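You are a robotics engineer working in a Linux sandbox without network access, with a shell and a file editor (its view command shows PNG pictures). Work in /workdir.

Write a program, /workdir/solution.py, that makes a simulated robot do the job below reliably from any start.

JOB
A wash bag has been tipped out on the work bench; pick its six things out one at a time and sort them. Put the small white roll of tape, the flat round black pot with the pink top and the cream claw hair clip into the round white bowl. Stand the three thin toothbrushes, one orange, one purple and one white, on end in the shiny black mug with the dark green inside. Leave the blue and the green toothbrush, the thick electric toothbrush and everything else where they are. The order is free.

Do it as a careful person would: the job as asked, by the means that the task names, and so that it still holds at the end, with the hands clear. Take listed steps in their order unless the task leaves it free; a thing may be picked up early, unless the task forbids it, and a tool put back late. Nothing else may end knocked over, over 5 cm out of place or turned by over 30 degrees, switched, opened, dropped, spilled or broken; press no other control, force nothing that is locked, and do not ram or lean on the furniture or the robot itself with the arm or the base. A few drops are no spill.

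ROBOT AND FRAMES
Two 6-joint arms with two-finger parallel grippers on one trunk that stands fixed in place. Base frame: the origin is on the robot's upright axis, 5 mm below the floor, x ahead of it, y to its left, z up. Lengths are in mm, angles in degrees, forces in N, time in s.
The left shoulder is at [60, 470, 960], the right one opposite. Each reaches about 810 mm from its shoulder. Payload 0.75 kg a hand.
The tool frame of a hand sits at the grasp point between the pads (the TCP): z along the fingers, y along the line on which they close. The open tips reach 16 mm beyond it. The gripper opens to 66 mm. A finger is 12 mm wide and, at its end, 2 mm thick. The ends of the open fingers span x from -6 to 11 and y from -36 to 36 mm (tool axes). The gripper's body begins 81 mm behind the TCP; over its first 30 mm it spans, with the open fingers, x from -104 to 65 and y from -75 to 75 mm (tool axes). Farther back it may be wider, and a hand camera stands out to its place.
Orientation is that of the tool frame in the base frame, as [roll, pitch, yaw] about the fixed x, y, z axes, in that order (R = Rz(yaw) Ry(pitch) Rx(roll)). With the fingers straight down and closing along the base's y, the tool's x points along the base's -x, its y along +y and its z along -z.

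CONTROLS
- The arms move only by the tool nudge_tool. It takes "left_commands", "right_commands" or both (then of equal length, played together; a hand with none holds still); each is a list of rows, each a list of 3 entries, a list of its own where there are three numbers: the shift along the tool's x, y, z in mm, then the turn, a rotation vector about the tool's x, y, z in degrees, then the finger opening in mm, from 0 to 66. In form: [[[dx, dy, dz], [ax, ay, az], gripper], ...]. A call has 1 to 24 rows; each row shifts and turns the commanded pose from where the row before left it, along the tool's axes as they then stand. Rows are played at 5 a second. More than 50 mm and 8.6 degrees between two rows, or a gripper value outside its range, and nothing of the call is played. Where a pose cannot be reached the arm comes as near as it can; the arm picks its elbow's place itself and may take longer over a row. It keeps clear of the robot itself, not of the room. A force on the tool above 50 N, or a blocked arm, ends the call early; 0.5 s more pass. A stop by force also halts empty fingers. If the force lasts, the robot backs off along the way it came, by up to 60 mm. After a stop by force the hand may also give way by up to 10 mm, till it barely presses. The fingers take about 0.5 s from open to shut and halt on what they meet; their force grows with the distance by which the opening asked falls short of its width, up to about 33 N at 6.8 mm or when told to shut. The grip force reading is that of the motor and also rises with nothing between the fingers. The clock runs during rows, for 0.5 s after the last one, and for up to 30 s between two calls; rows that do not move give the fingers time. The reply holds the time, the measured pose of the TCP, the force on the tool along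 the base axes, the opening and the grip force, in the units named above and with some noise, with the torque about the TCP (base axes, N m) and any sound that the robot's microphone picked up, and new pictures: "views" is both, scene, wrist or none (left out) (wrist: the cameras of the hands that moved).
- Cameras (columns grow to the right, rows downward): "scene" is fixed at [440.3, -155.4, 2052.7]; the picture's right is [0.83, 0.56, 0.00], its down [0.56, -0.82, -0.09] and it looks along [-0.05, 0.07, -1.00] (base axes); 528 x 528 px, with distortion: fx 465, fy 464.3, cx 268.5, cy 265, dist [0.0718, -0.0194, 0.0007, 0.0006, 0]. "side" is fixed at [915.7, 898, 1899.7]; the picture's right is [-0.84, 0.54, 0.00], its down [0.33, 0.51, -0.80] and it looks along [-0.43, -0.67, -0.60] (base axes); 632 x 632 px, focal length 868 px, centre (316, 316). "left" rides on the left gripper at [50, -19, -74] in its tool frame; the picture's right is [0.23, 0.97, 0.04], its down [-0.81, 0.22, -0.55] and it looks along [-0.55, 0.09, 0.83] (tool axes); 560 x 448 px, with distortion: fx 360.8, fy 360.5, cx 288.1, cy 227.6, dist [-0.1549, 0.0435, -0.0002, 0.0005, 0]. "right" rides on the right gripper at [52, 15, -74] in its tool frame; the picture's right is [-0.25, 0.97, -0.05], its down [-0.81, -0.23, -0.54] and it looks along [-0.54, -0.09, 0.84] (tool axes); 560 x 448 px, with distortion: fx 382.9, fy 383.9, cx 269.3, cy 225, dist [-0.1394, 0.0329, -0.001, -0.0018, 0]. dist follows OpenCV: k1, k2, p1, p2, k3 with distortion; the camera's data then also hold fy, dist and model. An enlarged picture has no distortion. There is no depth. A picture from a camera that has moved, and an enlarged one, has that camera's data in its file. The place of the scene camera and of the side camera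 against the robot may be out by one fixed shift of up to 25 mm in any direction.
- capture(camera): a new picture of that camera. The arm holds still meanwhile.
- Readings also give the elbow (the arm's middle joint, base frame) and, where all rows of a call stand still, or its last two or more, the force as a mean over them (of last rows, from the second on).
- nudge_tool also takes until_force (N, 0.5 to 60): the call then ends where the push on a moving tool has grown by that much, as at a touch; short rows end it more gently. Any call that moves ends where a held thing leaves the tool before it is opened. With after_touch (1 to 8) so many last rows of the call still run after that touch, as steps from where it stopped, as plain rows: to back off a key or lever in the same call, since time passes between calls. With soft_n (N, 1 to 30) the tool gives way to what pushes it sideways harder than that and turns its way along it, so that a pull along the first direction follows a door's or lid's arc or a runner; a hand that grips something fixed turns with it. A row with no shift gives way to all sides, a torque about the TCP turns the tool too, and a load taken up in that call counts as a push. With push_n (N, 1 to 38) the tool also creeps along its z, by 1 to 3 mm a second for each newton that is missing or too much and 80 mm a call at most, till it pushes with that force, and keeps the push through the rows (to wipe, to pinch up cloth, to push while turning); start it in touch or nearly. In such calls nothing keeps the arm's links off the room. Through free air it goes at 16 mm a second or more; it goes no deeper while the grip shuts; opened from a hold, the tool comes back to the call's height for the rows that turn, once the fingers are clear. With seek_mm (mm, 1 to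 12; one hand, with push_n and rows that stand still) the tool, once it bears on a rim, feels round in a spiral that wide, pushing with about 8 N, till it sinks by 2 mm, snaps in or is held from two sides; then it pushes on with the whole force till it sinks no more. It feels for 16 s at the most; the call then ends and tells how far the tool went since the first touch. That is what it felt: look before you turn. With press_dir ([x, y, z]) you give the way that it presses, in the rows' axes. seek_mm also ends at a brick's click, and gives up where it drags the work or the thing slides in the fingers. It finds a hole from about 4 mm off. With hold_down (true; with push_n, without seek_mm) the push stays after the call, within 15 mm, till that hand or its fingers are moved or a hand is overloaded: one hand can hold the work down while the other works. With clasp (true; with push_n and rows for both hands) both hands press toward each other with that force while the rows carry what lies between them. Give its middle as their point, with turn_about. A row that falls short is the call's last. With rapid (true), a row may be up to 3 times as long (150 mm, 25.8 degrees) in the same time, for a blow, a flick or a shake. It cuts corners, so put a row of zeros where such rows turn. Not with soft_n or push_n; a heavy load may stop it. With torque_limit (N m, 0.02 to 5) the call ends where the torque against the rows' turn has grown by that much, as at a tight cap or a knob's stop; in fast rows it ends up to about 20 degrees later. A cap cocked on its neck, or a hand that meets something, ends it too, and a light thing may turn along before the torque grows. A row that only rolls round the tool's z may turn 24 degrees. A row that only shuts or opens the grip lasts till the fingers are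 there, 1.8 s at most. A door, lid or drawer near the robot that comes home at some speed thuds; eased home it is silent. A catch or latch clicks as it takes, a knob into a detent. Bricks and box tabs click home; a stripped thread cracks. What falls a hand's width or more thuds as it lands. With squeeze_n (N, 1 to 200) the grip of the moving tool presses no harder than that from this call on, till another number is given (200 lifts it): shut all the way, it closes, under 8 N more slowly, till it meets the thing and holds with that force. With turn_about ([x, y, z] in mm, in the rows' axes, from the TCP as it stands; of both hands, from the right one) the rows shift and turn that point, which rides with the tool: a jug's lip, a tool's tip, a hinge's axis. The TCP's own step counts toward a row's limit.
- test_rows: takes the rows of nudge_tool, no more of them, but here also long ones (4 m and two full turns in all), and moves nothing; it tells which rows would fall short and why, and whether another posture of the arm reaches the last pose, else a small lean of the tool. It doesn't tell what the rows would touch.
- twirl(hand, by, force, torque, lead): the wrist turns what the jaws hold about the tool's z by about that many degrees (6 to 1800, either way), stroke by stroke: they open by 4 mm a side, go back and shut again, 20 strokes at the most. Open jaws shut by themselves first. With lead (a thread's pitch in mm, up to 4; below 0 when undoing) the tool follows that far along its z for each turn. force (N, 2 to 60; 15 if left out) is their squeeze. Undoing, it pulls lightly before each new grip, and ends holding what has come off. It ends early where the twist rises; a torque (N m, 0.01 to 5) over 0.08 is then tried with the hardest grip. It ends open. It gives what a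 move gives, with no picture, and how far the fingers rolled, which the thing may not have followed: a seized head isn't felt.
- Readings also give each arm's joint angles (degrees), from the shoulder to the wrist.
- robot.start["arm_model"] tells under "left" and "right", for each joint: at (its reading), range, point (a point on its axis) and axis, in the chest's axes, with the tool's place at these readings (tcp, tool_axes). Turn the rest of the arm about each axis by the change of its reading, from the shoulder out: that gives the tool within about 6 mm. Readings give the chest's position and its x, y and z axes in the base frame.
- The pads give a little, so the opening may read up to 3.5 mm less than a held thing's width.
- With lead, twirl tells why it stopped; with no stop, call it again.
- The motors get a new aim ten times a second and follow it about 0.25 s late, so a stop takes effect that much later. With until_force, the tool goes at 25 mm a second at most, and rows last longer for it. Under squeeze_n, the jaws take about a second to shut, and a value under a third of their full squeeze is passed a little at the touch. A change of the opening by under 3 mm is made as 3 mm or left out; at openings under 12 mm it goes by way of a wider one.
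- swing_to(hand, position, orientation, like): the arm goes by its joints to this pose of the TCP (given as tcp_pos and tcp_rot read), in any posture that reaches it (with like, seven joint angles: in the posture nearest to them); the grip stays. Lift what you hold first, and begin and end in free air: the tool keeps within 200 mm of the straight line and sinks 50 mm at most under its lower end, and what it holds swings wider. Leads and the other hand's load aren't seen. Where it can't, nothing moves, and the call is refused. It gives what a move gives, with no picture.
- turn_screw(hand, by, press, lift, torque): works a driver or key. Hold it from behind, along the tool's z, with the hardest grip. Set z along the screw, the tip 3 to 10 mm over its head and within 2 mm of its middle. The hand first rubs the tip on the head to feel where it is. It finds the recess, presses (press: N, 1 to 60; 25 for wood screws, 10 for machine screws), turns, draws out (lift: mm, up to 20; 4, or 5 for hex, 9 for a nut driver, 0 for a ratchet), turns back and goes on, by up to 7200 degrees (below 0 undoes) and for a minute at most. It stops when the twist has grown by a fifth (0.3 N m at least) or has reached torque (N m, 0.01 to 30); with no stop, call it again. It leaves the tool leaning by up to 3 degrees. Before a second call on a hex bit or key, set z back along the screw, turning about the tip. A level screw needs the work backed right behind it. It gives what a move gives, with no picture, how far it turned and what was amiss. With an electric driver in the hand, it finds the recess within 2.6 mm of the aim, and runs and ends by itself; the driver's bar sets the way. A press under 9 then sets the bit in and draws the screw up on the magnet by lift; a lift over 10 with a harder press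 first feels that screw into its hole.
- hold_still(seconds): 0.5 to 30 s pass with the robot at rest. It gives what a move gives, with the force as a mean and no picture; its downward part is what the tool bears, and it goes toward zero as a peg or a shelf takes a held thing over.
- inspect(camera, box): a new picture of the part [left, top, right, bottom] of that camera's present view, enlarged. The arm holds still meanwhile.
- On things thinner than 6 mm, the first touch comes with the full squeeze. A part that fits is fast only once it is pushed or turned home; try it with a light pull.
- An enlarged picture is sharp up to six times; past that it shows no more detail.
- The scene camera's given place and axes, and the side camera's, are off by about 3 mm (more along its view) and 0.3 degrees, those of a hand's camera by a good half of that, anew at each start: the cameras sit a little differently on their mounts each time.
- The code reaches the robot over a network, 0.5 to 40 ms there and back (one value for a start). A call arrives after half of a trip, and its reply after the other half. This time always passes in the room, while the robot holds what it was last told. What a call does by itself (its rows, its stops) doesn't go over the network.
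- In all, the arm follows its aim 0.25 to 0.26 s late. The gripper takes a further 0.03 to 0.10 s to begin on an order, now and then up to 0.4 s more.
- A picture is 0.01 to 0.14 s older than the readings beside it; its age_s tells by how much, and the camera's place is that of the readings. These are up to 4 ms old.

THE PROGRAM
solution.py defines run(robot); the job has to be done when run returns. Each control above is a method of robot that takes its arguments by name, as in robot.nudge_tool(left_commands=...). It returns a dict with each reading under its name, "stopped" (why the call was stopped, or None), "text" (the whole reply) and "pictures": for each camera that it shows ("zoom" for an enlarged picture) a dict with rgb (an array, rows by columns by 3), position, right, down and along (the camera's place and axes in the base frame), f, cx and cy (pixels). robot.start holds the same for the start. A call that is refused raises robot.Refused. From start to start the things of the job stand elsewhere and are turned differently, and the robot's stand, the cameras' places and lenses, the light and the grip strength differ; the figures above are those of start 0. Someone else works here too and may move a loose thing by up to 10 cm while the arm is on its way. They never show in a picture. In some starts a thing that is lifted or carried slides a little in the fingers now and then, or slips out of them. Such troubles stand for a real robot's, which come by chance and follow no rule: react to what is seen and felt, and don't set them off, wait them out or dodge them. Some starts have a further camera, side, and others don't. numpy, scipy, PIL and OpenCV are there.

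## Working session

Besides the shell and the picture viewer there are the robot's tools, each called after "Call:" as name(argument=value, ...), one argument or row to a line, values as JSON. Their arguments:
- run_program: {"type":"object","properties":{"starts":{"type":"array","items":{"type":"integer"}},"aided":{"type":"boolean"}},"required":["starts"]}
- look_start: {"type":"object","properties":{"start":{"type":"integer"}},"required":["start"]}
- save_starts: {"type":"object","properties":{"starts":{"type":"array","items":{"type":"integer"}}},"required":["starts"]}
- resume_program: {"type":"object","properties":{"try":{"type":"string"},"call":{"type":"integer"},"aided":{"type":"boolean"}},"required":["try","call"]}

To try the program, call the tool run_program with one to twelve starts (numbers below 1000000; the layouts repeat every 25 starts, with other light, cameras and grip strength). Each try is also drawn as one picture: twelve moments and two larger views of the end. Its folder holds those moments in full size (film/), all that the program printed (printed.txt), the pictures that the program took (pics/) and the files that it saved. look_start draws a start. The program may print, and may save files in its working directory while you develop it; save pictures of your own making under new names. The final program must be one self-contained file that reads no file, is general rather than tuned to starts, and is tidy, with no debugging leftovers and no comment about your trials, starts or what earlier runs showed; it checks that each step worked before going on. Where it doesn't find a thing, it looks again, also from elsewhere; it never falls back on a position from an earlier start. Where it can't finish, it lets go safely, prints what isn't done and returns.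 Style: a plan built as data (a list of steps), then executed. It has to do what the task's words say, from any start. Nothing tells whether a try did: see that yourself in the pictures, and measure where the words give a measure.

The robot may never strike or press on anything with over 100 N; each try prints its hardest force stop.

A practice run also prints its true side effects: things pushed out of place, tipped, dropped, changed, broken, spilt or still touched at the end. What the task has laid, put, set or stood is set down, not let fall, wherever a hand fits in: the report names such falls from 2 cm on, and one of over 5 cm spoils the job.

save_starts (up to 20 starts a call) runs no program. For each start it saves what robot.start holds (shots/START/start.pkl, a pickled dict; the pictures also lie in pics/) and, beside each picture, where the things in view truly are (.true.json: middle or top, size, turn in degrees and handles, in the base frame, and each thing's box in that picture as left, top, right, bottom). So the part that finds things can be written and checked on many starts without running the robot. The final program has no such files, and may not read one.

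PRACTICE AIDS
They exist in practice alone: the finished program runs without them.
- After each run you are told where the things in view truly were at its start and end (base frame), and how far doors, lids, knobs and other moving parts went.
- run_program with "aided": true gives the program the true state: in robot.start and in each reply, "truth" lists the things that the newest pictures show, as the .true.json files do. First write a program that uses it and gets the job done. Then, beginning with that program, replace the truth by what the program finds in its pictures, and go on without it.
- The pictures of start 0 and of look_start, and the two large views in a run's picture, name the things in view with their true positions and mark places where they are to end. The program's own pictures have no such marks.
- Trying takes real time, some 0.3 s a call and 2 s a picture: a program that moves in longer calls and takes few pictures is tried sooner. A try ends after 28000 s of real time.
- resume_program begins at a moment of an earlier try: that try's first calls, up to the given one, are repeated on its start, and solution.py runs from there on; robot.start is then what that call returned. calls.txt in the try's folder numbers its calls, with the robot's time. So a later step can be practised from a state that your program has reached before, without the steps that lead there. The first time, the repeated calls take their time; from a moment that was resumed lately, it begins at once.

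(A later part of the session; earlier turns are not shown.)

```bash
cd /workdir && cat dev/p3_things.py dev/p4_calib.py
```

```text
# -------------------------------------------------------------------- things
# A shape is a list of (colour, piece). A piece is convex and spans two outlines with equally many
# corners. The origin is the middle of the underside; a brush's head points along x.

def drum(lower, upper):
    """A round piece between two (radius, height) rings."""
    return np.array([circle(*lower), circle(*upper)])


def bar(*ends):
    """A piece along x between two (x, half width, bottom, top) sections."""
    return np.array([[[x, y, z] for y in np.linspace(-half, half, 5) for z in (low, high)]
                     for x, half, low, high in ends])


def rib(x, half, *ends):
    """A 4 mm thick strip across x between two (y, z) points."""
    along = np.subtract(*ends)
    across = 2 * np.array([0, along[1], -along[0]]) / np.linalg.norm(along)
    return np.array([[np.r_[x + dx, end] + side * across for dx in (-half, 0, half) for side in (-1, 1)]
                     for end in ends])


def brush_shape(colour):
    sections = [(-92, 4, 1, 8), (-39, 7, 0, 9.5), (20, 6, 0, 9), (58, 2.7, 1, 6)]
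    head = bar((60, 6, 0, 6), (92, 6, 0, 6)), bar((65, 5, 5, 15), (92, 5, 5, 15))
    return [(colour, bar(*ends)) for ends in zip(sections, sections[1:])] + [('bristle', p) for p in head]


def clip_shape():
    half = [rib(0, 27, (1.2, 23), (5.8, 23)), rib(0, 14, (4, 24), (12, 37))]
    for x in (-20.5, -5, 11, 26.5):
        half += [rib(x, 2, (4, 23), (17, 13)), rib(x, 2, (17, 13), (-7, 2))]
    return [('cream', piece * (side, side, 1)) for piece in half for side in (-1, 1)]


BRUSHES = ('orange toothbrush', 'purple toothbrush', 'white toothbrush')
SHAPES = {
    'bowl': [('white', drum((46, 0), (75, 61.5)))],
    'mug': [(None, drum((41, 0), (46.5, 100))), ('dark', drum((45, 100), (46.5, 100)))],
    'pot': [('dark', drum((27.5, 0), (27.5, 17))), ('pink', drum((0, 18.7), (22.5, 18.7)))],
    'tape': [('white', drum((21, 0), (20.5, 16.5))), ('grey', drum((0, 16.5), (10, 16.5)))],
    **{name: brush_shape(name.split()[0]) for name in BRUSHES},
    'clip': clip_shape(),
}
SEARCH_YAWS = {'clip': range(0, 180, 15), **{name: range(0, 360, 6) for name in BRUSHES}}
SCALE_RANGE = (0.82, 1.22)


@dataclass
class Thing:
    name: str
    frame: np.ndarray
    scale: float = 1.0

    @property
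    def place(self):
        return self.frame[:3, 3]

    @property
    def radius(self):
        return self.scale * max(piece[..., 0].max() for _, piece in SHAPES[self.name])

    @property
    def height(self):
        return self.scale * max(piece[..., 2].max() for _, piece in SHAPES[self.name])

    @property
    def colours(self):
        return {colour for colour, _ in SHAPES[self.name] if colour}

    def pieces(self):
        return [(colour, apply(self.frame, piece * self.scale)) for colour, piece in SHAPES[self.name]]

    def cloud(self, spacing=2):
        """Points along the edges of the pieces."""
        return np.vstack([np.linspace(*piece, int(np.abs(piece[1] - piece[0]).max() / spacing) + 2).reshape(-1, 3)
                          for _, piece in self.pieces()])

    def nudged(self, dx, dy, yaw=0.0, growth=0.0):
        frame = displaced(self.frame, np.array([dx, dy, 0, 0, 0, np.radians(yaw)]))
        return Thing(self.name, frame, float(np.clip(self.scale + growth, *SCALE_RANGE)))


def silhouette(view, thing, margin=0):
    """Where a thing shows in a view: the first cell of a window, and a mask for each colour."""
    pieces = [(colour, view.cells(piece.reshape(-1, 3))) for colour, piece in thing.pieces()]
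    corners = np.vstack([cells for _, cells in pieces]).clip(-200, 1400)
    first = np.floor(corners.min(axis=0)).astype(int) - margin
    canvas = np.zeros(np.ceil(corners.max(axis=0)).astype(int) + margin + 1 - first, np.uint8)
    labels = {}
    for colour, cells in pieces:
        paint(canvas, cells - first, labels.setdefault(colour, len(labels) + 1))
    return first, {colour: canvas == label for colour, label in labels.items()}


def window(layer, first, shape):
    """A part of a layer, with zeros where it sticks out."""
    shift = np.float32([[1, 0, -first[1]], [0, 1, -first[0]]])
    return cv2.warpAffine(layer, shift, shape[::-1], flags=cv2.INTER_NEAREST)


def covered(view, things):
    canvas = np.zeros(view.seen.shape, np.uint8)
    for thing in things:
        for _, piece in thing.pieces():
            paint(canvas, view.cells(piece), 1)
    return canvas > 0


def contrast_kernel(mask):
    """Weights that compare a layer's mean on a mask with its mean just around it."""
    halo = grown(mask, 8) & ~grown(mask, 1)
    return (mask / max(mask.sum(), 1) - halo / max(halo.sum(), 1)).astype(np.float32)


def likeness(view, thing, taken):
    """From zero to one: how well a thing's colours show at its pose, and how freely it lies there."""
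    first, masks = silhouette(view, thing, margin=15)
    whole = np.any(list(masks.values()), axis=0)
    free = 1 - window(taken, first, whole.shape)
    shares = [np.sum(window(view.colours[colour], first, whole.shape) * free * contrast_kernel(mask))
              for colour, mask in masks.items() if colour]
    ground = window(view.ground, first, whole.shape)[grown(whole, 14) & ~grown(whole, 6)].mean()
    return np.prod(np.maximum(shares, 0)) ** (1 / len(shares)) * ramp(ground, -0.2, 0.6)


def fitted(view, thing, taken):
    """The thing shifted, turned and sized to cover its colours best; taken cells count for nothing."""
    def cover(change):
        first, masks = silhouette(view, thing.nudged(*change))
        return sum(np.sum(window(gains[colour], first, mask.shape)[mask]) for colour, mask in masks.items() if colour)

    gains = {colour: (view.colours[colour] - 0.35) * (1 - taken) for colour in thing.colours}
    for _ in range(2):
        thing = thing.nudged(*climb(cover, np.array([3, 3, 4, 0.05])))
    return thing


def candidates(view, name, taken, count=5):
    """The likeliest rough poses of a thing anywhere on the bench."""
    def halved(image):
        return cv2.resize(image, None, fx=0.5, fy=0.5, interpolation=cv2.INTER_AREA)

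    model = Thing(name, pose(np.r_[view.eye[:2], view.level]))
    trials = [model.nudged(0, 0, yaw) for yaw in SEARCH_YAWS.get(name, ())]
    trials = trials or [model.nudged(0, 0, 0, growth) for growth in (-0.1, 0, 0.1)]
    layers = {colour: halved(view.colours[colour] * (1 - taken)) for colour in model.colours}
    scores = []
    for trial in trials:
        shares = [cv2.filter2D(layers[colour], -1, halved(contrast_kernel(mask)), borderType=cv2.BORDER_CONSTANT)
                  for colour, mask in silhouette(view, trial, margin=9)[1].items() if colour]
        scores.append(np.prod(np.maximum(shares, 0), axis=0))
    best, which = np.max(scores, axis=0) * halved(view.bench.astype(np.float32)), np.argmax(scores, axis=0)
    for _ in range(count):
        cell = np.unravel_index(best.argmax(), best.shape)
        place = view.point(np.multiply(cell, 2), model.height)
        yield trials[which[cell]].nudged(*(place - model.place)[:2])
        cv2.circle(best, (int(cell[1]), int(cell[0])), 12, 0, -1)


def find(view, name, taken, last=None):
    """A thing on the bench, where it last was or else anywhere; None if nothing looks like it."""
    def rated(guess):
        thing = fitted(view, guess, taken)
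        return likeness(view, thing, taken), thing

    if last:
        yaw = np.degrees(np.arctan2(last.frame[1, 0], last.frame[0, 0]))
        score, thing = rated(replace(last, frame=pose(np.r_[last.place[:2], view.level]) @ turn(Z, yaw)))
        if score > 0.65:
            return thing
    score, thing = max(map(rated, candidates(view, name, taken)), key=lambda pair: pair[0])
    return thing if score > 0.45 else None


def resting(thing, level, others):
    """A round thing raised and tilted so that it rests as low as it can on the bench and the others."""
    foot = np.r_[thing.place[:2], level]
    support = np.vstack([circle(thing.radius)] + [other.cloud() - foot for other in others])
    support = support[np.hypot(*support[:, :2].T) < thing.radius + 1]
    slopes = np.transpose(combinations(*[np.linspace(-0.4, 0.4, 17)] * 2))
    heights = np.max(support[:, 2] - slopes @ support[:, :2].T, axis=1)
    best = np.argmin(heights + np.linalg.norm(slopes, axis=1))
    return replace(thing, frame=displaced(pose(foot), np.r_[heights[best] * Z, slopes[best, 1], -slopes[best, 0], 0]))


class Edges:
    """Tells how much of a thing's outline runs along edges in a picture, whatever the colours."""

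    def __init__(self, view, logs, seen):
        self.view, self.seen = view, shrunk(seen, 3).astype(np.float32)
        self.slopes = [np.ascontiguousarray(slope) for slope in np.gradient(blur(logs, 1.0), axis=(0, 1))]

    def support(self, thing):
        """The share of the visible outline that lies on edges, and the share that is visible."""
        first, masks = silhouette(self.view, thing, margin=4)
        normal = np.gradient(blur(np.any(list(masks.values()), axis=0), 0.8))
        length = np.hypot(*normal)
        on = length > 0.1
        visible = length[on] * window(self.seen, first, on.shape)[on]
        across = sum(window(slope, first, on.shape)[on] * (part[on] / length[on])[:, None]
                     for slope, part in zip(self.slopes, normal))
        strength = np.square(across).sum(axis=-1)
        return visible @ (strength / (strength + 0.03 ** 2)) / (visible.sum() + 1), visible.sum() / (length.sum() + 1)

    def snapped(self, thing, reach):
        """The thing shifted by up to about that reach onto the edges."""
        steps = np.arange(-reach, reach + 0.1, 1.5)
        thing = max((thing.nudged(*shift) for shift in zip(*combinations(steps, steps))), key=self.support)
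        return thing.nudged(*climb(lambda shift: self.support(thing.nudged(*shift))[0], np.ones(2)))


# ------------------------------------------------------- where the hands are
# The readings are off by millimetres and degrees, and the scene camera by more. All places are
# therefore kept as the scene camera sees them, and a hand finds itself there by the wood's grain.

# The edges of a fingertip as the hand's camera sees them; y counts from the finger's inner face.
FINGERTIP_OUTLINE = np.array([[-8.3, 1.5, 0], [-2.6, 0, 16], [7.4, 0, 16], [7.4, 1.6, 16], [10.2, 9.6, 0]])
# Sections of a finger: z, lowest x, highest x, inner y, outer y.
FINGER_SECTIONS = np.array([[16, -2.6, 7.4, 0, 1.6], [0, -8.3, 10.2, 1, 9.6], [-33, -22, 17, 3, 25],
                            [-55, -32, 28, 4, 29]])
ERROR_SPREAD = np.array([0.8, 0.3, 0.3, 2.5, 2, 2, 12, 12, 14])  # six joints, then the shoulder's place
SIGHTING_SPREAD = np.r_[1, 1, 1, np.radians([0.2] * 3)]
GOOD_MATCH = 0.55


def both_fingers(points, opening):
    return np.array([(points + opening / 2 * Y) * (1, side, 1) for side in (-1, 1)])


def mount_error(pictures, opening):
    """How far a hand's camera sits from its given place, from the fingertips in pictures in the tool frame."""
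    def contrast(errors, lights, width):
        pixels = pictures[0].project(edges - np.asarray(errors)[..., None, None, None, :])
        along = pixels[..., -1:, :, :, :] - pixels[..., :1, :, :, :]
        outward = along[..., ::-1] * [[[-1, 1]], [[1, -1]]] / np.linalg.norm(along, axis=-1, keepdims=True)
        outside, inside = (np.moveaxis(pixels + reach * outward, -1, 0)[::-1] for reach in (width, -width))
        steps = [map_coordinates(light, outside, order=1) - map_coordinates(light, inside, order=1)
                 for light in lights]
        return np.mean(np.tanh(np.divide(steps, 80)) * (2, 1, 0.3, 2), axis=(0, -1, -2, -3))

    corners = both_fingers(FINGERTIP_OUTLINE, opening)
    edges = np.linspace(corners[:, :-1], corners[:, 1:], 12)[1:-1]
    soft, sharp = ([blur(picture.data['rgb'].mean(axis=-1), sigma) for picture in pictures] for sigma in (1.5, 0.8))
    trials = np.transpose(combinations(np.arange(-6, 7.0), np.arange(-6, 7.0), np.arange(-10, 11.0)))
    rough = trials[contrast(trials, soft, 3).argmax()]
    return rough + climb(lambda change: contrast(rough + change, sharp, 1.2), np.full(3, 0.7))


def finger_mask(picture, opening):
    """The pixels that the fingers may hide, in a picture in the tool frame."""
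    mask = np.zeros(picture.data['rgb'].shape[:2], np.uint8)
    corners = np.array([[[x, y, z] for x in (x0 - 2, x1 + 2) for y in (y0 - 2, y1 + 2)]
                        for z, x0, x1, y0, y1 in FINGER_SECTIONS])
    for finger in both_fingers(corners, opening):
        paint(mask, picture.cells(np.linspace(finger[:-1], finger[1:], 12)), 1)
    return mask


class GrainMatcher:
    """Finds the pose from which a hand's picture shows the same wood grain as the bench view."""

    def __init__(self, bench, picture):
        self.bench, self.picture = bench, picture
        points = bench.points[::8, ::8]
        near = np.linalg.norm(points - picture.eye, axis=-1) < 120 + 1.4 * (picture.eye[2] - bench.level)
        points = points[picture.colours_at(points)[1] & near & bench.wood[::8, ::8]][:, :2]
        self.area = (points.min(axis=0) - 16, points.max(axis=0) + 16) if len(points) > 30 else None

    def hand_grain(self, frame, cell):
        view = TopView([replace(self.picture, frame=frame)], self.bench.level, self.area, cell)
        logs = blur(view.logs, 0.8)
        slope = np.hypot(cv2.Sobel(logs, -1, 1, 0), cv2.Sobel(logs, -1, 0, 1)).mean(axis=-1) / 8
        smooth = shrunk(view.seen & (slope < 0.05), 3 - cell)
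        return view, view.grain(smooth, 1), smooth

    def bench_grain(self, cell, margin=0):
        first = (self.area[0] - self.bench.corner).astype(int) - margin * cell
        shape = tuple((self.area[1] - self.area[0]).astype(int) + 2 * margin * cell)
        return [np.ascontiguousarray(window(layer, first, shape)[::cell, ::cell])
                for layer in (self.bench.grains[cell], self.bench.wood.astype(np.float32))]

    def slid(self, frame, reach):
        """The level shift of a pose, within reach, that matches best; with its score."""
        margin = int(reach // 2)
        _, grain, smooth = self.hand_grain(frame, 2)
        wanted, wood = self.bench_grain(2, margin)
        overlap = cv2.matchTemplate(wood, smooth.astype(np.float32), cv2.TM_CCORR)
        scores = cv2.matchTemplate(wanted, grain, cv2.TM_CCORR) / np.sqrt(np.abs(overlap) + 50)
        shift = 2 * (np.array(np.unravel_index(scores.argmax(), scores.shape)) - margin)
        return scores.max(), displaced(frame, np.r_[shift, 0, 0, 0, 0])

    def refined(self, frame, cell, rounds):
        """The pose improved on all six axes by Gauss-Newton steps; with its correlation first."""
        wanted, wood = self.bench_grain(cell)
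        for _ in range(rounds):
            view, grain, smooth = self.hand_grain(frame, cell)
            used = shrunk(smooth & (wood > 0), 1)
            if used.sum() * cell ** 2 < 1500:
                return 0.0, frame
            slope = np.stack([g[used] for g in np.gradient((grain + wanted) / 2, cell)], axis=-1)
            rays = view.points[used] - view.eye
            slope = np.c_[slope, -np.sum(slope * rays[:, :2], axis=1) / rays[:, 2]]
            slope = np.c_[slope, np.cross(rays, slope)]
            miss = (grain - wanted)[used]
            weighted = slope.T / (1 + miss ** 2)
            curvature = weighted @ slope + np.diag([0.01] * 3 + [100] * 3)
            step = 1.6 * np.linalg.solve(curvature, weighted @ miss)
            frame = displaced(frame, step)
            if np.abs(step[:3]).max() < 0.04 * cell:
                break
        return np.corrcoef(grain[used], wanted[used])[0, 1], frame

    def search(self, guesses, reach):
        """The best match near any of the guessed poses."""
        if self.area is None:
            return 0.0, guesses[0]
        starts = sorted((self.slid(guess, reach) for guess in guesses), key=lambda start: -start[0])
        best = max((self.refined(frame, 2, 20) for _, frame in starts[:4]), key=lambda match: match[0])
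        best = self.refined(self.slid(best[1], 12)[1], 2, 20)
        return self.refined(best[1], 1, 12)


def calibrate(arms, eye, free_scale):
    """Fit each arm's joint offsets and shoulder shift to its sightings.

    A wrong bench level scales all that the scene camera sees about its eye. With free_scale that
    factor is fitted too, taken out of the sightings and returned.
    """
    def rescaled(tools, unknowns):
        return pose(eye + (tools[:, :3, 3] - eye) * (1 + unknowns[-1] * scale_spread), tools[:, :3, :3])

    def misses(unknowns):
        parts = [unknowns]
        for arm, errors in zip(arms, unknowns[:-1].reshape(-1, 9) * ERROR_SPREAD):
            joints, tools = map(np.array, zip(*arm.sightings))
            expected = forward(SHOULDERS[arm.side] + errors[6:], joints + errors[:6])
            miss = difference(rescaled(tools, unknowns), expected) / SIGHTING_SPREAD
            parts.append(np.ravel(miss / (1 + np.square(miss).sum(axis=1, keepdims=True) / 12) ** 0.3))
        return np.concatenate(parts)

    arms, scale_spread = [arm for arm in arms if arm.sightings], 0.1 * free_scale
    unknowns = least_squares(misses, np.r_[np.ravel([arm.errors / ERROR_SPREAD for arm in arms]), 0]).x
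    for arm, errors in zip(arms, unknowns[:-1].reshape(-1, 9) * ERROR_SPREAD):
        joints, tools = map(np.array, zip(*arm.sightings))
        arm.errors, arm.sightings = errors, list(zip(joints, rescaled(tools, unknowns)))
    return 1 + unknowns[-1] * scale_spread
```

```bash
cd /workdir && cat dev/p5_arm.py dev/p6_plan.py
```

```text
# ---------------------------------------------------------------------- arms

WIDE_OPEN = 66
MIRROR = {'left': np.array([-1, 1, 1, -1, 1, -1]), 'right': np.ones(6)}
PARKED = {'left': np.array([0.0, -27, 97, 0, 108, 0]), 'right': np.array([-15.0, -27, 97, 0, 108, 0])}
LOOKOUTS = np.array([[42, 13, 52, 0, 103, 0], [38, 2, 72, 0, 80, 140], [12, -10, 84, 25, 92, 110]])


class Trouble(Exception):
    """Something did not go as planned; the bench has to be looked at anew."""


class Arm:
    """One arm, moved in joint space. Joints are as the motors read them, poses as they truly are."""

    def __init__(self, robot, side):
        self.robot, self.side = robot, side
        self.errors, self.sightings = np.zeros(9), []
        self.grip = WIDE_OPEN
        self.take_in(robot.start)
        self.aim = self.joints
        self.mount = None

    def take_in(self, reply):
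        rotation = Rotation.from_euler('xyz', reply[f'{self.side}_tcp_rot'], degrees=True)
        self.reading = pose(reply[f'{self.side}_tcp_pos'], rotation.as_matrix())
        self.joints = inverse(SHOULDERS[self.side], self.reading)
        self.opening = reply[f'{self.side}_opening']

    def tool_at(self, joints):
        return forward(SHOULDERS[self.side] + self.errors[6:], joints + self.errors[:6])

    def joints_for(self, tool):
        return inverse(SHOULDERS[self.side] + self.errors[6:], tool) - self.errors[:6]

    @property
    def tool(self):
        return self.tool_at(self.joints)

    def play(self, rows, **options):
        reply = self.robot.nudge_tool(**{f'{self.side}_commands': rows}, **options)
        self.take_in(reply)
        if reply['stopped'] or 'out of reach' in reply['text']:
            self.aim = self.joints
            raise Trouble(f"the {self.side} arm stopped: {reply['stopped'] or 'out of reach'}")
        return reply

    def still_rows(self, count):
        return [[[0, 0, 0], [0, 0, 0], self.grip]] * count

    def follow(self, waypoints, pace=1.0):
        """Go through joint waypoints; a pace of one is as fast as rows may be."""
        path = [self.aim]
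        for waypoint in waypoints:
            tools = forward(np.zeros(3), np.linspace(path[-1], waypoint, 21))
            rates = 20 * np.linalg.norm(difference(tools[1:], tools[:-1]).reshape(-1, 2, 3), axis=-1)
            path.extend(np.linspace(path[-1], waypoint, int(np.max(rates / (45, np.radians(8.3))) / pace) + 2)[1:])
        tools = forward(np.zeros(3), np.array(path))
        rows = [[step[:3, 3].tolist(), Rotation.from_matrix(step[:3, :3]).as_rotvec(degrees=True).tolist(), self.grip]
                for step in np.linalg.inv(tools[:-1]) @ tools[1:]]
        for first in range(0, len(rows), 24):
            self.play(rows[first:first + 24])
            self.aim = path[min(first + 24, len(rows))]

    def creep(self, tool, above=0.0, tolerance=1.5, rounds=4):
        """Bring the pads to where a tool pose has them, or above, against the joints' sag and friction."""
        def miss():
            return ((tool - self.tool) @ np.r_[PAD, 1])[:3] + above * Z

        for _ in range(rounds):
            if np.linalg.norm(miss()) < tolerance:
                break
            self.follow([shifted(self.aim, miss())], pace=0.4)
        return miss()

        self.grip = float(np.clip(opening, 0, WIDE_OPEN))
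        self.play(self.still_rows(2))

    def snapshot(self):
        """A picture of the hand's camera, posed in the tool frame."""
        picture = Picture.of(self.play(self.still_rows(1), views='wrist')['pictures'][self.side])
        return replace(picture, frame=np.linalg.inv(self.reading) @ picture.frame)

    def posed(self, snapshot, joints):
        """A snapshot posed where it was taken, with the fingers masked out."""
        hidden = finger_mask(replace(snapshot, frame=self.mount), self.opening)
        return Picture(snapshot.data, self.tool_at(joints) @ self.mount, hidden)

    def sight(self, match, joints):
        """Keep a grain match as a sighting of the tool, if it is good enough."""
        if match[0] > GOOD_MATCH:
            self.sightings.append((joints, match[1] @ np.linalg.inv(self.mount)))
        return match[0] > GOOD_MATCH


# ----------------------------------------------------------------- obstacles

GAPS = np.array([0, 2, 4, 6, 10, 16, 24, 34])
FLOOR = 7  # height of the bowl's and the mug's floor


def box_points(xs, ys, zs):
    return np.transpose(combinations(*(np.linspace(low, high, int((high - low) / 26) + 2) for low, high in (xs, ys, zs))))


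# The rail, the two cameras and the motor housing, in the tool frame.
HAND_POINTS = np.vstack([box_points((-40, 15), (-75, 75), (-100, -76)), box_points((42, 65), (-30, 30), (-86, -62)),
                         box_points((-112, -62), (-22, 22), (-123, -98)), box_points((-25, 25), (-25, 25), (-210, -190))])


def gripper_points(opening):
    """Points on the gripper, and the gap that each should keep."""
    z = np.array([16, 8, 0, -10, -22, -36, -55])
    x0, x1, y0, y1 = (np.interp(-z, -FINGER_SECTIONS[:, 0], column) for column in FINGER_SECTIONS.T[1:])
    finger = np.vstack([np.c_[x, y1, z] for x in (x0, x1)] + [np.c_[x, y0, z][2::2] for x in (x0, x1)])
    points = np.vstack([*both_fingers(finger, opening), HAND_POINTS])
    return points, np.interp(-points[:, 2], (-16, 76), (6, 28))


def clutter_heights(view, things):
    """How tall the things that aren't part of the job may be, on a 2 mm grid.

    Each is taken to be a column no taller than its outline allows; yellow ones are flat.
    """
    clutter = view.seen & shrunk(view.bench, 8) & ~view.wood & ~grown(covered(view, things), 8)
    clutter = grown(shrunk(grown(clutter, 1), 5), 2)
    count, labels = cv2.connectedComponents(clutter.astype(np.uint8))
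    yellow = grown(shrunk(view.colours['yellow'] > 0.5, 2), 18)
    girth = cv2.distanceTransform((clutter & ~yellow).astype(np.uint8), cv2.DIST_L2, 3)
    limit = np.minimum(6 * np.array(maximum(girth, labels, range(count))), 175)[labels]
    limit = np.where(yellow, 45, limit)[::2, ::2]
    heights, standing = np.zeros(limit.shape, np.float32), clutter[::2, ::2].copy()
    for height in range(5, 180, 10):
        heights[standing] = height + 5
        standing[standing] = view.sample(clutter.astype(np.float32), view.points[::2, ::2][standing] + height * Z) > 0.5
        standing &= limit > height
    return heights


class Terrain:
    """The heights of all that stands on the bench, on a 2 mm grid, widened by each of the GAPS."""

    def __init__(self, view, clutter, things):
        self.corner, self.level = view.corner, view.level
        self.heights = np.zeros_like(clutter)
        for thing in things:
            cloud = thing.cloud()
            np.maximum.at(self.heights, self.index(cloud), cloud[:, 2] - view.level)
        self.heights = np.maximum(cv2.morphologyEx(self.heights, cv2.MORPH_CLOSE, np.ones((5, 5))), clutter)
        discs = [cv2.getStructuringElement(cv2.MORPH_ELLIPSE, (gap + 1,) * 2) for gap in GAPS.tolist()]
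        solid = np.where(self.heights > 0, self.heights, -6)
        self.widened = np.stack([cv2.dilate(solid, disc) for disc in discs], axis=-1) + GAPS.astype(np.float32)

    def index(self, points):
        cells = np.round((points[..., :2] - self.corner) / 2).astype(int).clip(0, np.subtract(self.heights.shape, 1))
        return cells[..., 0], cells[..., 1]

    def crowding(self, frames, points, wanted):
        """For each pose of some points: zero if all keep their gaps, one at a touch, more on a collision."""
        result = np.zeros(len(frames))
        for first in range(0, len(frames), 2000):
            placed = apply(frames[first:first + 2000], points)
            clear = np.sum(placed[..., 2:] - self.level > self.widened[self.index(placed)], axis=-1)
            result[first:first + 2000] = np.where(clear, ramp(GAPS[clear - 1], wanted, 0), 1.6).max(axis=-1)
        return result


def route(arm, terrain, goal, load=np.empty((0, 3))):
    """Waypoints to the goal joints: up by the shoulder, across as low as is safe, and down again."""
    points = np.vstack([gripper_points(arm.grip)[0], load])
    rise, fall = combinations(*[np.arange(0, 46, 5)] * 2)
    up, down = arm.aim - np.outer(rise, np.eye(6)[1]), goal - np.outer(fall, np.eye(6)[1])
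    tools = pose(-12 * Z) @ arm.tool_at(np.linspace(up, down, 30))
    crowding = terrain.crowding(tools.reshape(-1, 4, 4), points, GAPS[-1]).reshape(30, -1).max(axis=0)
    too_far_back = np.minimum(up[:, 1], down[:, 1]) < JOINT_LOW[1]
    best = np.argmin(rise + fall + 300 * crowding + 1000 * too_far_back)
    return [up[best], down[best], goal]


# ------------------------------------------------------------ choosing a move

RELAY_COST = 3.0
HOPELESS = 25.0


@dataclass
class Grasps:
    """Tool poses in a thing's frame with their costs, the opening to come with and the widths it may read."""
    frames: np.ndarray
    costs: np.ndarray
    opening: float
    widths: tuple


@dataclass
class Move:
    """One arm takes a thing by a grasp and sets it down: in its container, or on the way there."""
    arm: Arm
    grasps: Grasps
    grasp: np.ndarray
    goal: np.ndarray
    final: bool
    cost: float


def grasps_for(thing):
    width = 2 * thing.radius
    if thing.name in BRUSHES:
        along, yaw, pitch, roll, tip = combinations((-20, 5, 20, 30), (0, 180), range(-54, 55, 9), (-10, 0, 10), [1.5])
        opening, widths, costs = 26, (6, 19), np.abs(along - 12) / 60 + np.square(pitch / 50) ** 2
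    elif thing.name == 'clip':
        along, yaw, pitch, roll, tip = combinations([0], (0, 180), range(-45, 46, 15), range(-24, 25, 8), [24])
        opening, widths, costs = 46, (8, 42), np.square(pitch / 40)
    else:
        tips = (2, 5, 8) if thing.name == 'tape' else [3]
        along, yaw, pitch, roll, tip = combinations([0], range(0, 360, 15), range(-45, 46, 15), [0], tips)
        opening, widths = min(width + 14, WIDE_OPEN), (width - 9, width + 5)
        costs = np.square(pitch / 40) + np.square(tip / 8)
    frames = turn(Z, yaw) @ turn(X, roll) @ turn(Y, 180 + pitch) @ pose(-PAD)
    lowest = apply(frames, both_fingers(FINGERTIP_OUTLINE, opening).reshape(-1, 3))[..., 2].min(axis=1)
    frames = pose(np.outer(along * thing.scale, X) + np.outer(tip * thing.scale - lowest, Z)) @ frames
    return Grasps(frames, costs + np.square(roll / 12) + ramp(pitch, 0, -90), opening, widths)


def bowl_goals(thing, bowl, terrain):
    """Poses just above the bowl's floor or what lies on it; low ones by the wall leave room for more."""
    room = max(0.56 * bowl.radius - thing.radius, 8)
    spots = np.vstack([np.zeros(3), circle(room, count=8), circle(room + 9, count=8)])
    tips = np.concatenate([turn(X, (0, -18, 18)), turn(Y, (-18, 18))])
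    spot, yaw, tip = combinations(range(len(spots)), range(0, 360, 30), range(len(tips)))
    frames = pose(bowl.place + spots[spot]) @ turn(Z, yaw) @ tips[tip]
    points = apply(frames, replace(thing, frame=pose()).cloud(8))
    ground = np.maximum(terrain.heights[terrain.index(points)] + 3, FLOOR)
    rise = np.max(terrain.level + ground - points[..., 2], axis=1) + 2
    return pose(np.outer(rise, Z)) @ frames, (rise - FLOOR) / 10 + 0.6 * (spot == 0) + 0.5 * (tip > 0)


def standing(brush, mug, foot, heading, lean, spin):
    """Poses of a brush with its foot in the mug, leaning toward a heading and spun about itself."""
    upright = turn(Z, heading) @ turn(Y, lean - 90) @ turn(X, spin)
    return pose(mug.place + FLOOR * Z + foot) @ upright @ pose((brush.radius, 0, -4.5))


def mug_goals(brush, mug, terrain):
    """Poses with the foot just above the mug's floor and the handle close to the rim that it is to lean on."""
    heading, back, aside, spin = combinations(range(0, 360, 20), (0, 10, 20), (-12, 0, 12), (-50, -25, 0, 25, 50))
    foot = (turn(Z, heading) @ pose(np.c_[-back, aside, np.full(len(back), 5)]))[:, :3, 3]
    lean = np.degrees(np.arctan2(back + mug.radius - 18, mug.height - FLOOR))
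    frames = standing(brush, mug, foot, heading, lean, spin)
    crowding = terrain.crowding(frames, replace(brush, frame=pose()).cloud(15), 8)
    return frames, 1.5 * crowding ** 2 + np.square(spin / 60) + np.square(np.hypot(back, aside) / 28)


def bench_goals(thing, view, terrain):
    """Poses on bare wood, well away from the bench's edge and from other things."""
    x, y, yaw = combinations(range(300, 601, 35), range(-500, 301, 40), range(0, 360, 30))
    frames = pose(np.c_[x, y, np.full(len(x), view.level + 1)]) @ turn(Z, yaw)
    points = apply(frames, replace(thing, frame=pose()).cloud(15)[::3] * (1, 1, 0))
    free = shrunk(view.bench & view.seen, 35)[::2, ::2] & (terrain.widened[..., -2] < GAPS[-2])
    return frames[free[terrain.index(points)].all(axis=1)]


def efforts(arm, terrain, frames, grasps, opening, bound):
    """The cost of holding a thing at each pose (rows) by each grasp (columns); infinite past the bound."""
    tools = frames[:, None] @ grasps
    joints = arm.joints_for(tools)
    slack = np.minimum(joints - JOINT_LOW, JOINT_HIGH - joints).min(axis=-1)
    costs = np.where(slack > 0, 1.5 * ramp(slack, 12, 0) ** 2 + np.square(joints[..., 3] / 90), np.inf)
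    costs[costs > bound] = np.inf
    hopeful = np.isfinite(costs)
    costs[hopeful] += 8 * terrain.crowding(tools[hopeful], *gripper_points(opening)) ** 3
    return costs


def choose_move(thing, container, arms, view, terrain):
    """The cheapest next move: straight into the container, or to a place from which that is easy."""
    grasps = grasps_for(thing)
    goals, goal_costs = (mug_goals if container.name == 'mug' else bowl_goals)(thing, container, terrain)
    askew = np.square((thing.frame @ grasps.frames)[:, 2, 1] / 0.3)
    picks, finishes, moves = {}, {}, []
    for arm in arms:
        reach = efforts(arm, terrain, thing.frame[None], grasps.frames, grasps.opening, HOPELESS)[0]
        picks[arm] = grasps.costs + askew + reach
        bound = 3 + goal_costs.min() - goal_costs[:, None] - grasps.costs / 2
        ends = goal_costs[:, None] + efforts(arm, terrain, goals, grasps.frames, grasps.opening, bound)
        finishes[arm] = grasps.costs + ends.min(axis=0)
        totals = picks[arm] + ends
        goal, grasp = np.unravel_index(totals.argmin(), totals.shape)
        moves.append(Move(arm, grasps, grasps.frames[grasp], goals[goal], True, totals.min()))
    least = RELAY_COST + np.min(list(picks.values())) + np.min(list(finishes.values()))
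    spots = bench_goals(thing, view, terrain) if min(move.cost for move in moves) > least else []
    if len(spots):
        visits = {arm: efforts(arm, terrain, spots, grasps.frames, grasps.opening, 1.0) for arm in arms}
        onward = np.min([visits[arm] + finishes[arm] for arm in arms], axis=(0, 2))
        onward += RELAY_COST + np.linalg.norm(spots[:, :3, 3] - thing.place, axis=1) / 600
        for arm in arms:
            totals = picks[arm] + visits[arm] + onward[:, None]
            spot, grasp = np.unravel_index(totals.argmin(), totals.shape)
            moves.append(Move(arm, grasps, grasps.frames[grasp], spots[spot], False, totals.min()))
    best = min(moves, key=lambda move: move.cost)
    if best.cost > HOPELESS:
        raise Trouble(f'no safe way to bring the {thing.name} to the {container.name}')
    return best
```

```bash
cd /workdir && cat dev/p7_job.py dev/debug.py dev/common.py dev/mont.py dev/build.sh
```

```text
# ------------------------------------------------------------------- the job

@dataclass(frozen=True)
class Step:
    thing: str
    container: str


# The tape goes before the brushes, as it may lie on them.
PLAN = [Step('tape', 'bowl'), Step('pot', 'bowl'), Step('clip', 'bowl')] + [Step(name, 'mug') for name in BRUSHES]
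TRIES_PER_STEP = 5
HOVER = 50


class Job:
    def __init__(self, robot):
        self.robot = robot
        self.arms = [Arm(robot, side) for side in SHOULDERS]
        self.things, self.stored = {}, {}
        self.view = self.clutter = None

    # Looking

    def scene_tiles(self):
        """Enlarged pictures of the scene camera that cover the work area."""
        scene = Picture.of(self.robot.start['pictures']['scene'])
        last = np.array(scene.data['rgb'].shape[1::-1]) - 1
        pixels = scene.project(np.transpose(combinations(range(260, 780, 20), range(-640, 520, 20), LEVEL_RANGE)))
        pixels = pixels[((pixels > 0) & (pixels < last)).all(axis=1)]
        size = 400 * scene.data['f'] / (scene.eye[2] - np.mean(LEVEL_RANGE))
        edges = [np.linspace(low, high - size, int((high - low) / (size - 6)) + 1)
                 for low, high in zip(pixels.min(axis=0), pixels.max(axis=0))]
        corners = [corner for corner in np.transpose(combinations(*edges)).clip(0)
                   if ((pixels > corner) & (pixels < corner + size)).all(axis=1).sum() > 10]
        boxes = [np.r_[corner, corner + size].astype(int).tolist() for corner in corners]
        return [Picture.of(self.robot.inspect(camera='scene', box=box)['pictures']['zoom']) for box in boxes]

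    def get_bearings(self):
        """Find the bench's level and how far off each arm's readings and camera are."""
        for arm in self.arms:
            arm.follow([PARKED[arm.side]])
        tiles = self.scene_tiles()
        self.view = BenchView(tiles, np.mean(LEVEL_RANGE), WORK_AREA)
        for arm in self.arms:
            looks = []
            for joints in LOOKOUTS * MIRROR[arm.side]:
                arm.follow([joints])
                looks.append((arm.snapshot(), arm.joints))
            arm.follow([PARKED[arm.side]])
            arm.mount = pose(mount_error([snapshot for snapshot, _ in looks], arm.opening)) @ looks[0][0].frame
            for tilt in np.radians([(0, 0), (0, 0), (3.5, 0), (-3.5, 0), (0, 3.5), (0, -3.5)]):
                looks = [look for look in looks if not self.locate_roughly(arm, *look, tilt, tiles)]
        self.arms = [arm for arm in self.arms if arm.sightings]
        if not self.arms:
            raise Trouble('neither hand could find its place over the bench')
        self.read_view()

    def locate_roughly(self, arm, snapshot, joints, tilt, tiles):
        """Match a snapshot whose pose is hardly known yet, and correct the bench's level by it."""
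        picture, eye = arm.posed(snapshot, joints), self.view.eye
        ray = (picture.eye - eye) / (picture.eye - eye)[2]
        rises = (-14, 0, 14) if any(other.sightings for other in self.arms) else range(-98, 99, 14)
        yaws = np.radians((-2, 0, 2) if arm.sightings else range(-6, 7, 2))
        guesses = [displaced(picture.frame, np.r_[rise * ray, tilt, yaw]) for rise in rises for yaw in yaws]
        if not arm.sight(GrainMatcher(self.view, picture).search(guesses, 60), joints):
            return False
        level = eye[2] - (eye[2] - self.view.level) * calibrate(self.arms, eye, free_scale=True)
        self.view = BenchView(tiles, level, WORK_AREA)
        return True

    def survey(self):
        """Take the arms out of the way and find everything anew."""
        for arm in self.arms:
            if not np.allclose(arm.aim, PARKED[arm.side]):
                arm.follow(route(arm, self.terrain(), PARKED[arm.side]))
        self.view = BenchView(self.scene_tiles(), self.view.level, WORK_AREA)
        self.read_view()

    def read_view(self):
        view, before = self.view, self.things
        self.things, taken = {}, np.zeros(view.seen.shape, np.float32)
        for name in SHAPES:
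            thing = before[name] if name in self.stored else find(view, name, taken, before.get(name))
            if thing:
                self.things[name] = thing
                taken[grown(covered(view, [thing]), 1)] = 1
        lying = [self.things[name] for name in BRUSHES if name in self.things and name not in self.stored]
        if 'tape' in self.things and 'tape' not in self.stored:
            tape = self.things['tape']
            rise = resting(tape, view.level, lying).place[2] - view.level
            place = view.point(view.cells(tape.place + tape.height * Z), tape.height + rise)
            self.things['tape'] = resting(replace(tape, frame=pose(place)), view.level, lying)
        self.clutter = clutter_heights(view, self.things.values())

    def terrain(self, without=None):
        return Terrain(self.view, self.clutter, [thing for name, thing in self.things.items() if name != without])

    def close_look(self, arm):
        """A picture of the hand's camera, which also improves what is known of the arm's errors."""
        snapshot = arm.snapshot()
        picture = arm.posed(snapshot, arm.joints)
        if arm.sight(GrainMatcher(self.view, picture).search([picture.frame], 8), arm.joints):
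            calibrate([arm], self.view.eye, free_scale=False)
        picture = arm.posed(snapshot, arm.joints)
        return Edges(picture, np.log(picture.data['rgb'].astype(np.float32) + 8), picture.hidden == 0)

    def confirmed(self, edges, thing):
        """The thing as a close look shows it, provided that it is still where it was."""
        snapped = edges.snapped(thing, 3)
        support, visible = edges.support(snapped)
        if visible > 0.15 and support < 0.45:
            raise Trouble(f'the {thing.name} is no longer where it was')
        return snapped if visible > 0.7 and thing.name == 'pot' else thing

    # Acting

    def pick(self, thing, move, terrain):
        """Take a thing; gives its pose in the tool frame."""
        arm = move.arm
        arm.grip = float(move.grasps.opening)
        arm.follow(route(arm, terrain, shifted(arm.joints_for(thing.frame @ move.grasp), HOVER * Z)))
        thing = self.confirmed(self.close_look(arm), thing)
        tool = thing.frame @ move.grasp
        arm.creep(tool, above=thing.place[2] + thing.height + 8 - (tool @ pose(PAD))[2, 3])
        arm.creep(tool, above=4, rounds=1)
        if np.linalg.norm(arm.creep(tool, rounds=3)) > 7:
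            raise Trouble(f'the fingers did not get down beside the {thing.name}')
        arm.set_grip(0)
        self.check_hold(thing, move)
        in_hand = np.linalg.inv(arm.tool) @ thing.frame
        return pose(-(in_hand @ move.grasp @ pose(PAD))[1, 3] * Y) @ in_hand

    def check_hold(self, thing, move):
        if not move.grasps.widths[0] < move.arm.opening < move.grasps.widths[1]:
            raise Trouble(f'the {thing.name} is not in the fingers (opening {move.arm.opening:.0f} mm)')

    def place(self, thing, container, move, in_hand, terrain):
        arm = move.arm
        tool = move.goal @ np.linalg.inv(in_hand)
        above = container.height + 25 if move.final else HOVER
        joints = arm.joints_for(move.goal @ move.grasp)
        arm.follow(route(arm, terrain, shifted(joints, above * Z), replace(thing, frame=in_hand).cloud(15)[::3]))
        self.check_hold(thing, move)
        if move.final:
            self.confirmed(self.close_look(arm), container)
        arm.creep(tool, above=above - 18, tolerance=4, rounds=2)
        arm.creep(tool, above=12, rounds=1)
        arm.creep(tool, tolerance=2.5, rounds=3)
        self.things[thing.name] = replace(thing, frame=arm.tool @ in_hand)
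        arm.set_grip(move.grasps.opening)
        if move.final:
            self.stored[thing.name] = container.name
        arm.follow([shifted(arm.aim, 70 * Z)], pace=0.5)

    def advance(self, step):
        """Make one move that brings a step's thing into its container, or nearer to it."""
        for name in (step.thing, step.container):
            if name not in self.things:
                raise Trouble(f'the {name} is not in sight')
        thing, container = self.things[step.thing], self.things[step.container]
        terrain = self.terrain(without=step.thing)
        move = choose_move(thing, container, self.arms, self.view, terrain)
        try:
            self.place(thing, container, move, self.pick(thing, move, terrain), terrain)
        except Trouble:
            move.arm.set_grip(move.grasps.opening)
            raise

    def carry_out(self, step):
        for _ in range(TRIES_PER_STEP):
            if step.thing in self.stored:
                return
            try:
                self.advance(step)
            except Trouble as trouble:
                print(trouble)
            self.survey()


def run(robot):
    job = Job(robot)
    job.get_bearings()
    for step in PLAN:
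        job.carry_out(step)
    print('not done:', [step.thing for step in PLAN if step.thing not in job.stored])


# ---- DEBUG (dev builds only)
import pickle as _pk, time as _tm, traceback as _tb
np.set_printoptions(suppress=True, precision=1, linewidth=220)
_LOG = []; _TXT = []; _CLK = [0, 0]
def _say(*a): _TXT.append('[%d %.0fs] ' % (_CLK[1], _CLK[0]) + ' '.join(str(x) for x in a))
def _wrap(owner, name, after):
    get = (lambda: owner[name]) if isinstance(owner, dict) else (lambda: getattr(owner, name))
    try: f = get()
    except (KeyError, AttributeError): return
    def g(*a, **k):
        t = _tm.process_time(); r = f(*a, **k)
        try: after(r, _tm.process_time() - t, *a, **k)
        except Exception: _say('hook failed', name, _tb.format_exc()[-300:])
        return r
    owner.__setitem__(name, g) if isinstance(owner, dict) else setattr(owner, name, g)
def _slim(r):
    r = dict(r)
    r['pictures'] = {k: {**p, 'rgb': cv2.imencode('.png', np.ascontiguousarray(p['rgb']))[1]} for k, p in (r.get('pictures') or {}).items()}
    return r
class _Spy:
    def __init__(s, robot): s._r = robot; s.start = robot.start; s.Refused = robot.Refused; _LOG.append(('start', {}, _slim(robot.start)))
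    def __getattr__(s, name):
        def f(**k):
            r = getattr(s._r, name)(**k); _CLK[0] = r.get('clock', _CLK[0]); _CLK[1] += 1
            _LOG.append((name, k, _slim(r)))
            if r.get('stopped'): _say('STOPPED', r['stopped'])
            for l in r['text'].splitlines():
                if 'sound' in l.lower() or 'heard' in l.lower(): _say('SOUND', l[:200])
            return r
        return f
def _yaw(t): return round(float(np.degrees(np.arctan2(t.frame[1, 0], t.frame[0, 0]))))
_G = globals()
_wrap(Arm, 'sight', lambda r, t, s, m, j: _say('sight', s.side, '%.2f' % m[0], difference(m[1] @ np.linalg.inv(s.mount), s.tool_at(j)) * np.r_[1, 1, 1, [57.3] * 3]))
_wrap(Job, 'get_bearings', lambda r, t, s: _say('bearings %.1fs level %.1f' % (t, s.view.level), [(len(a.sightings), a.errors) for a in s.arms]))
_wrap(Job, 'read_view', lambda r, t, s, *a: _say('view %.1fs' % t, ' '.join('%s%s%s/%d' % (n[:4], '*' * (n in s.stored), (x.place - s.view.level * Z).round().astype(int).tolist(), _yaw(x)) for n, x in s.things.items()).replace(', ', ',')))
_wrap(_G, 'choose_move', lambda m, t, th, *a: _say('MOVE', th.name, m.arm.side, 'final' if m.final else 'relay', 'cost %.1f %.1fs' % (m.cost, t), 'grasp', m.grasp[:3, 3], m.grasp[:3, 2].round(2).tolist(), 'q', m.arm.joints_for(th.frame @ m.grasp).round(), m.arm.joints_for(m.goal @ m.grasp).round(), 'goal', m.goal[:3, 3].round()))
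_wrap(Arm, 'creep', lambda r, t, s, tool, above=0, **k: _say('  creep', round(above), 'miss', r, 'turn', np.degrees(difference(tool, s.tool)[3:])))
_wrap(Arm, 'set_grip', lambda r, t, s, o, **k: _say('  grip', round(o), '->', s.opening))
_wrap(Edges, 'snapped', lambda r, t, s, th, *a: _say('  snapped', th.name, r.place - th.place, '%.2f vis %.2f' % s.support(r), 'was %.2f' % s.support(th)[0]))
_print = print
def print(*a): _say('PRINT', *a); _print(*a)
_run = run
def run(robot):
    try: _run(_Spy(robot))
    except Exception: _say(_tb.format_exc()); raise
    finally:
        _say('cpu %.0f' % _tm.process_time())
        open('debug.txt', 'w').write('\n'.join(_TXT) + '\n'); _pk.dump(_LOG, open('log.pkl', 'wb'))
import sys,pickle,glob,time,json
sys.path.insert(0,'/workdir/dev')
from mont import mont
for _f in sorted(glob.glob('/workdir/dev/p[0-9]_*.py')): exec(compile(open(_f).read(),_f,'exec'))
np.set_printoptions(suppress=True,precision=1,linewidth=200)
RUNS=[f'/workdir/runs/006_start{r}' for r in (1,2,6,13,16,20,24,36)]
def load(run):
    log=pickle.load(open(run+'/log.pkl','rb'))
    tiles=[Picture.of(r['pictures']['zoom']) for k,h,r in log if k=='zoom']
    zb=[t for t in log[0][2]['truth'] if t['name']=='toothbrush'][0]['foot_top_z'][0]
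    return log,tiles,zb
def bgr(v): return np.clip(np.exp(v.logs)-8,0,255).astype(np.uint8)[...,::-1].copy()
def rpose(r,h): return pose(r[h+'_tcp_pos'],Rotation.from_euler('xyz',r[h+'_tcp_rot'],degrees=True).as_matrix())
def loadlog(run):
    log=pickle.load(open(f'/workdir/runs/{run}/log.pkl','rb'))
    for n,k,r in log:
        for p in r['pictures'].values(): p['rgb']=cv2.imdecode(p['rgb'],1)
    return log
import sys,cv2,numpy as np,os
def mont(files,out,cols=3,w=560,h=None,label=True):
    ims=[]
    for f in files:
        i=cv2.imread(f) if isinstance(f,str) else f
        hh=h or w
        s=min(w/i.shape[1],hh/i.shape[0])
        j=cv2.resize(i,None,fx=s,fy=s,interpolation=cv2.INTER_AREA if s<1 else cv2.INTER_CUBIC)
        c=np.zeros((hh,w,3),np.uint8); j=j[:hh,:w]; c[:j.shape[0],:j.shape[1]]=j
        if isinstance(f,str) and label: cv2.putText(c,os.path.basename(f)[:-4],(4,18),0,0.55,(0,255,255),1)
        ims.append(c)
    while len(ims)%cols: ims.append(np.zeros_like(ims[0]))
    cv2.imwrite(out,np.vstack([np.hstack(ims[r:r+cols]) for r in range(0,len(ims),cols)]))
if __name__=='__main__':
    mont(sys.argv[5:],sys.argv[1],int(sys.argv[2]),int(sys.argv[3]),int(sys.argv[4]))
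#!/bin/sh
# build.sh [debug]
cd /workdir; cat dev/p[0-9]_*.py > solution.py
if [ "$1" = debug ]; then cat dev/debug.py >> solution.py; fi
python3 -m py_compile solution.py && wc -l solution.py; rm -rf __pycache__
```

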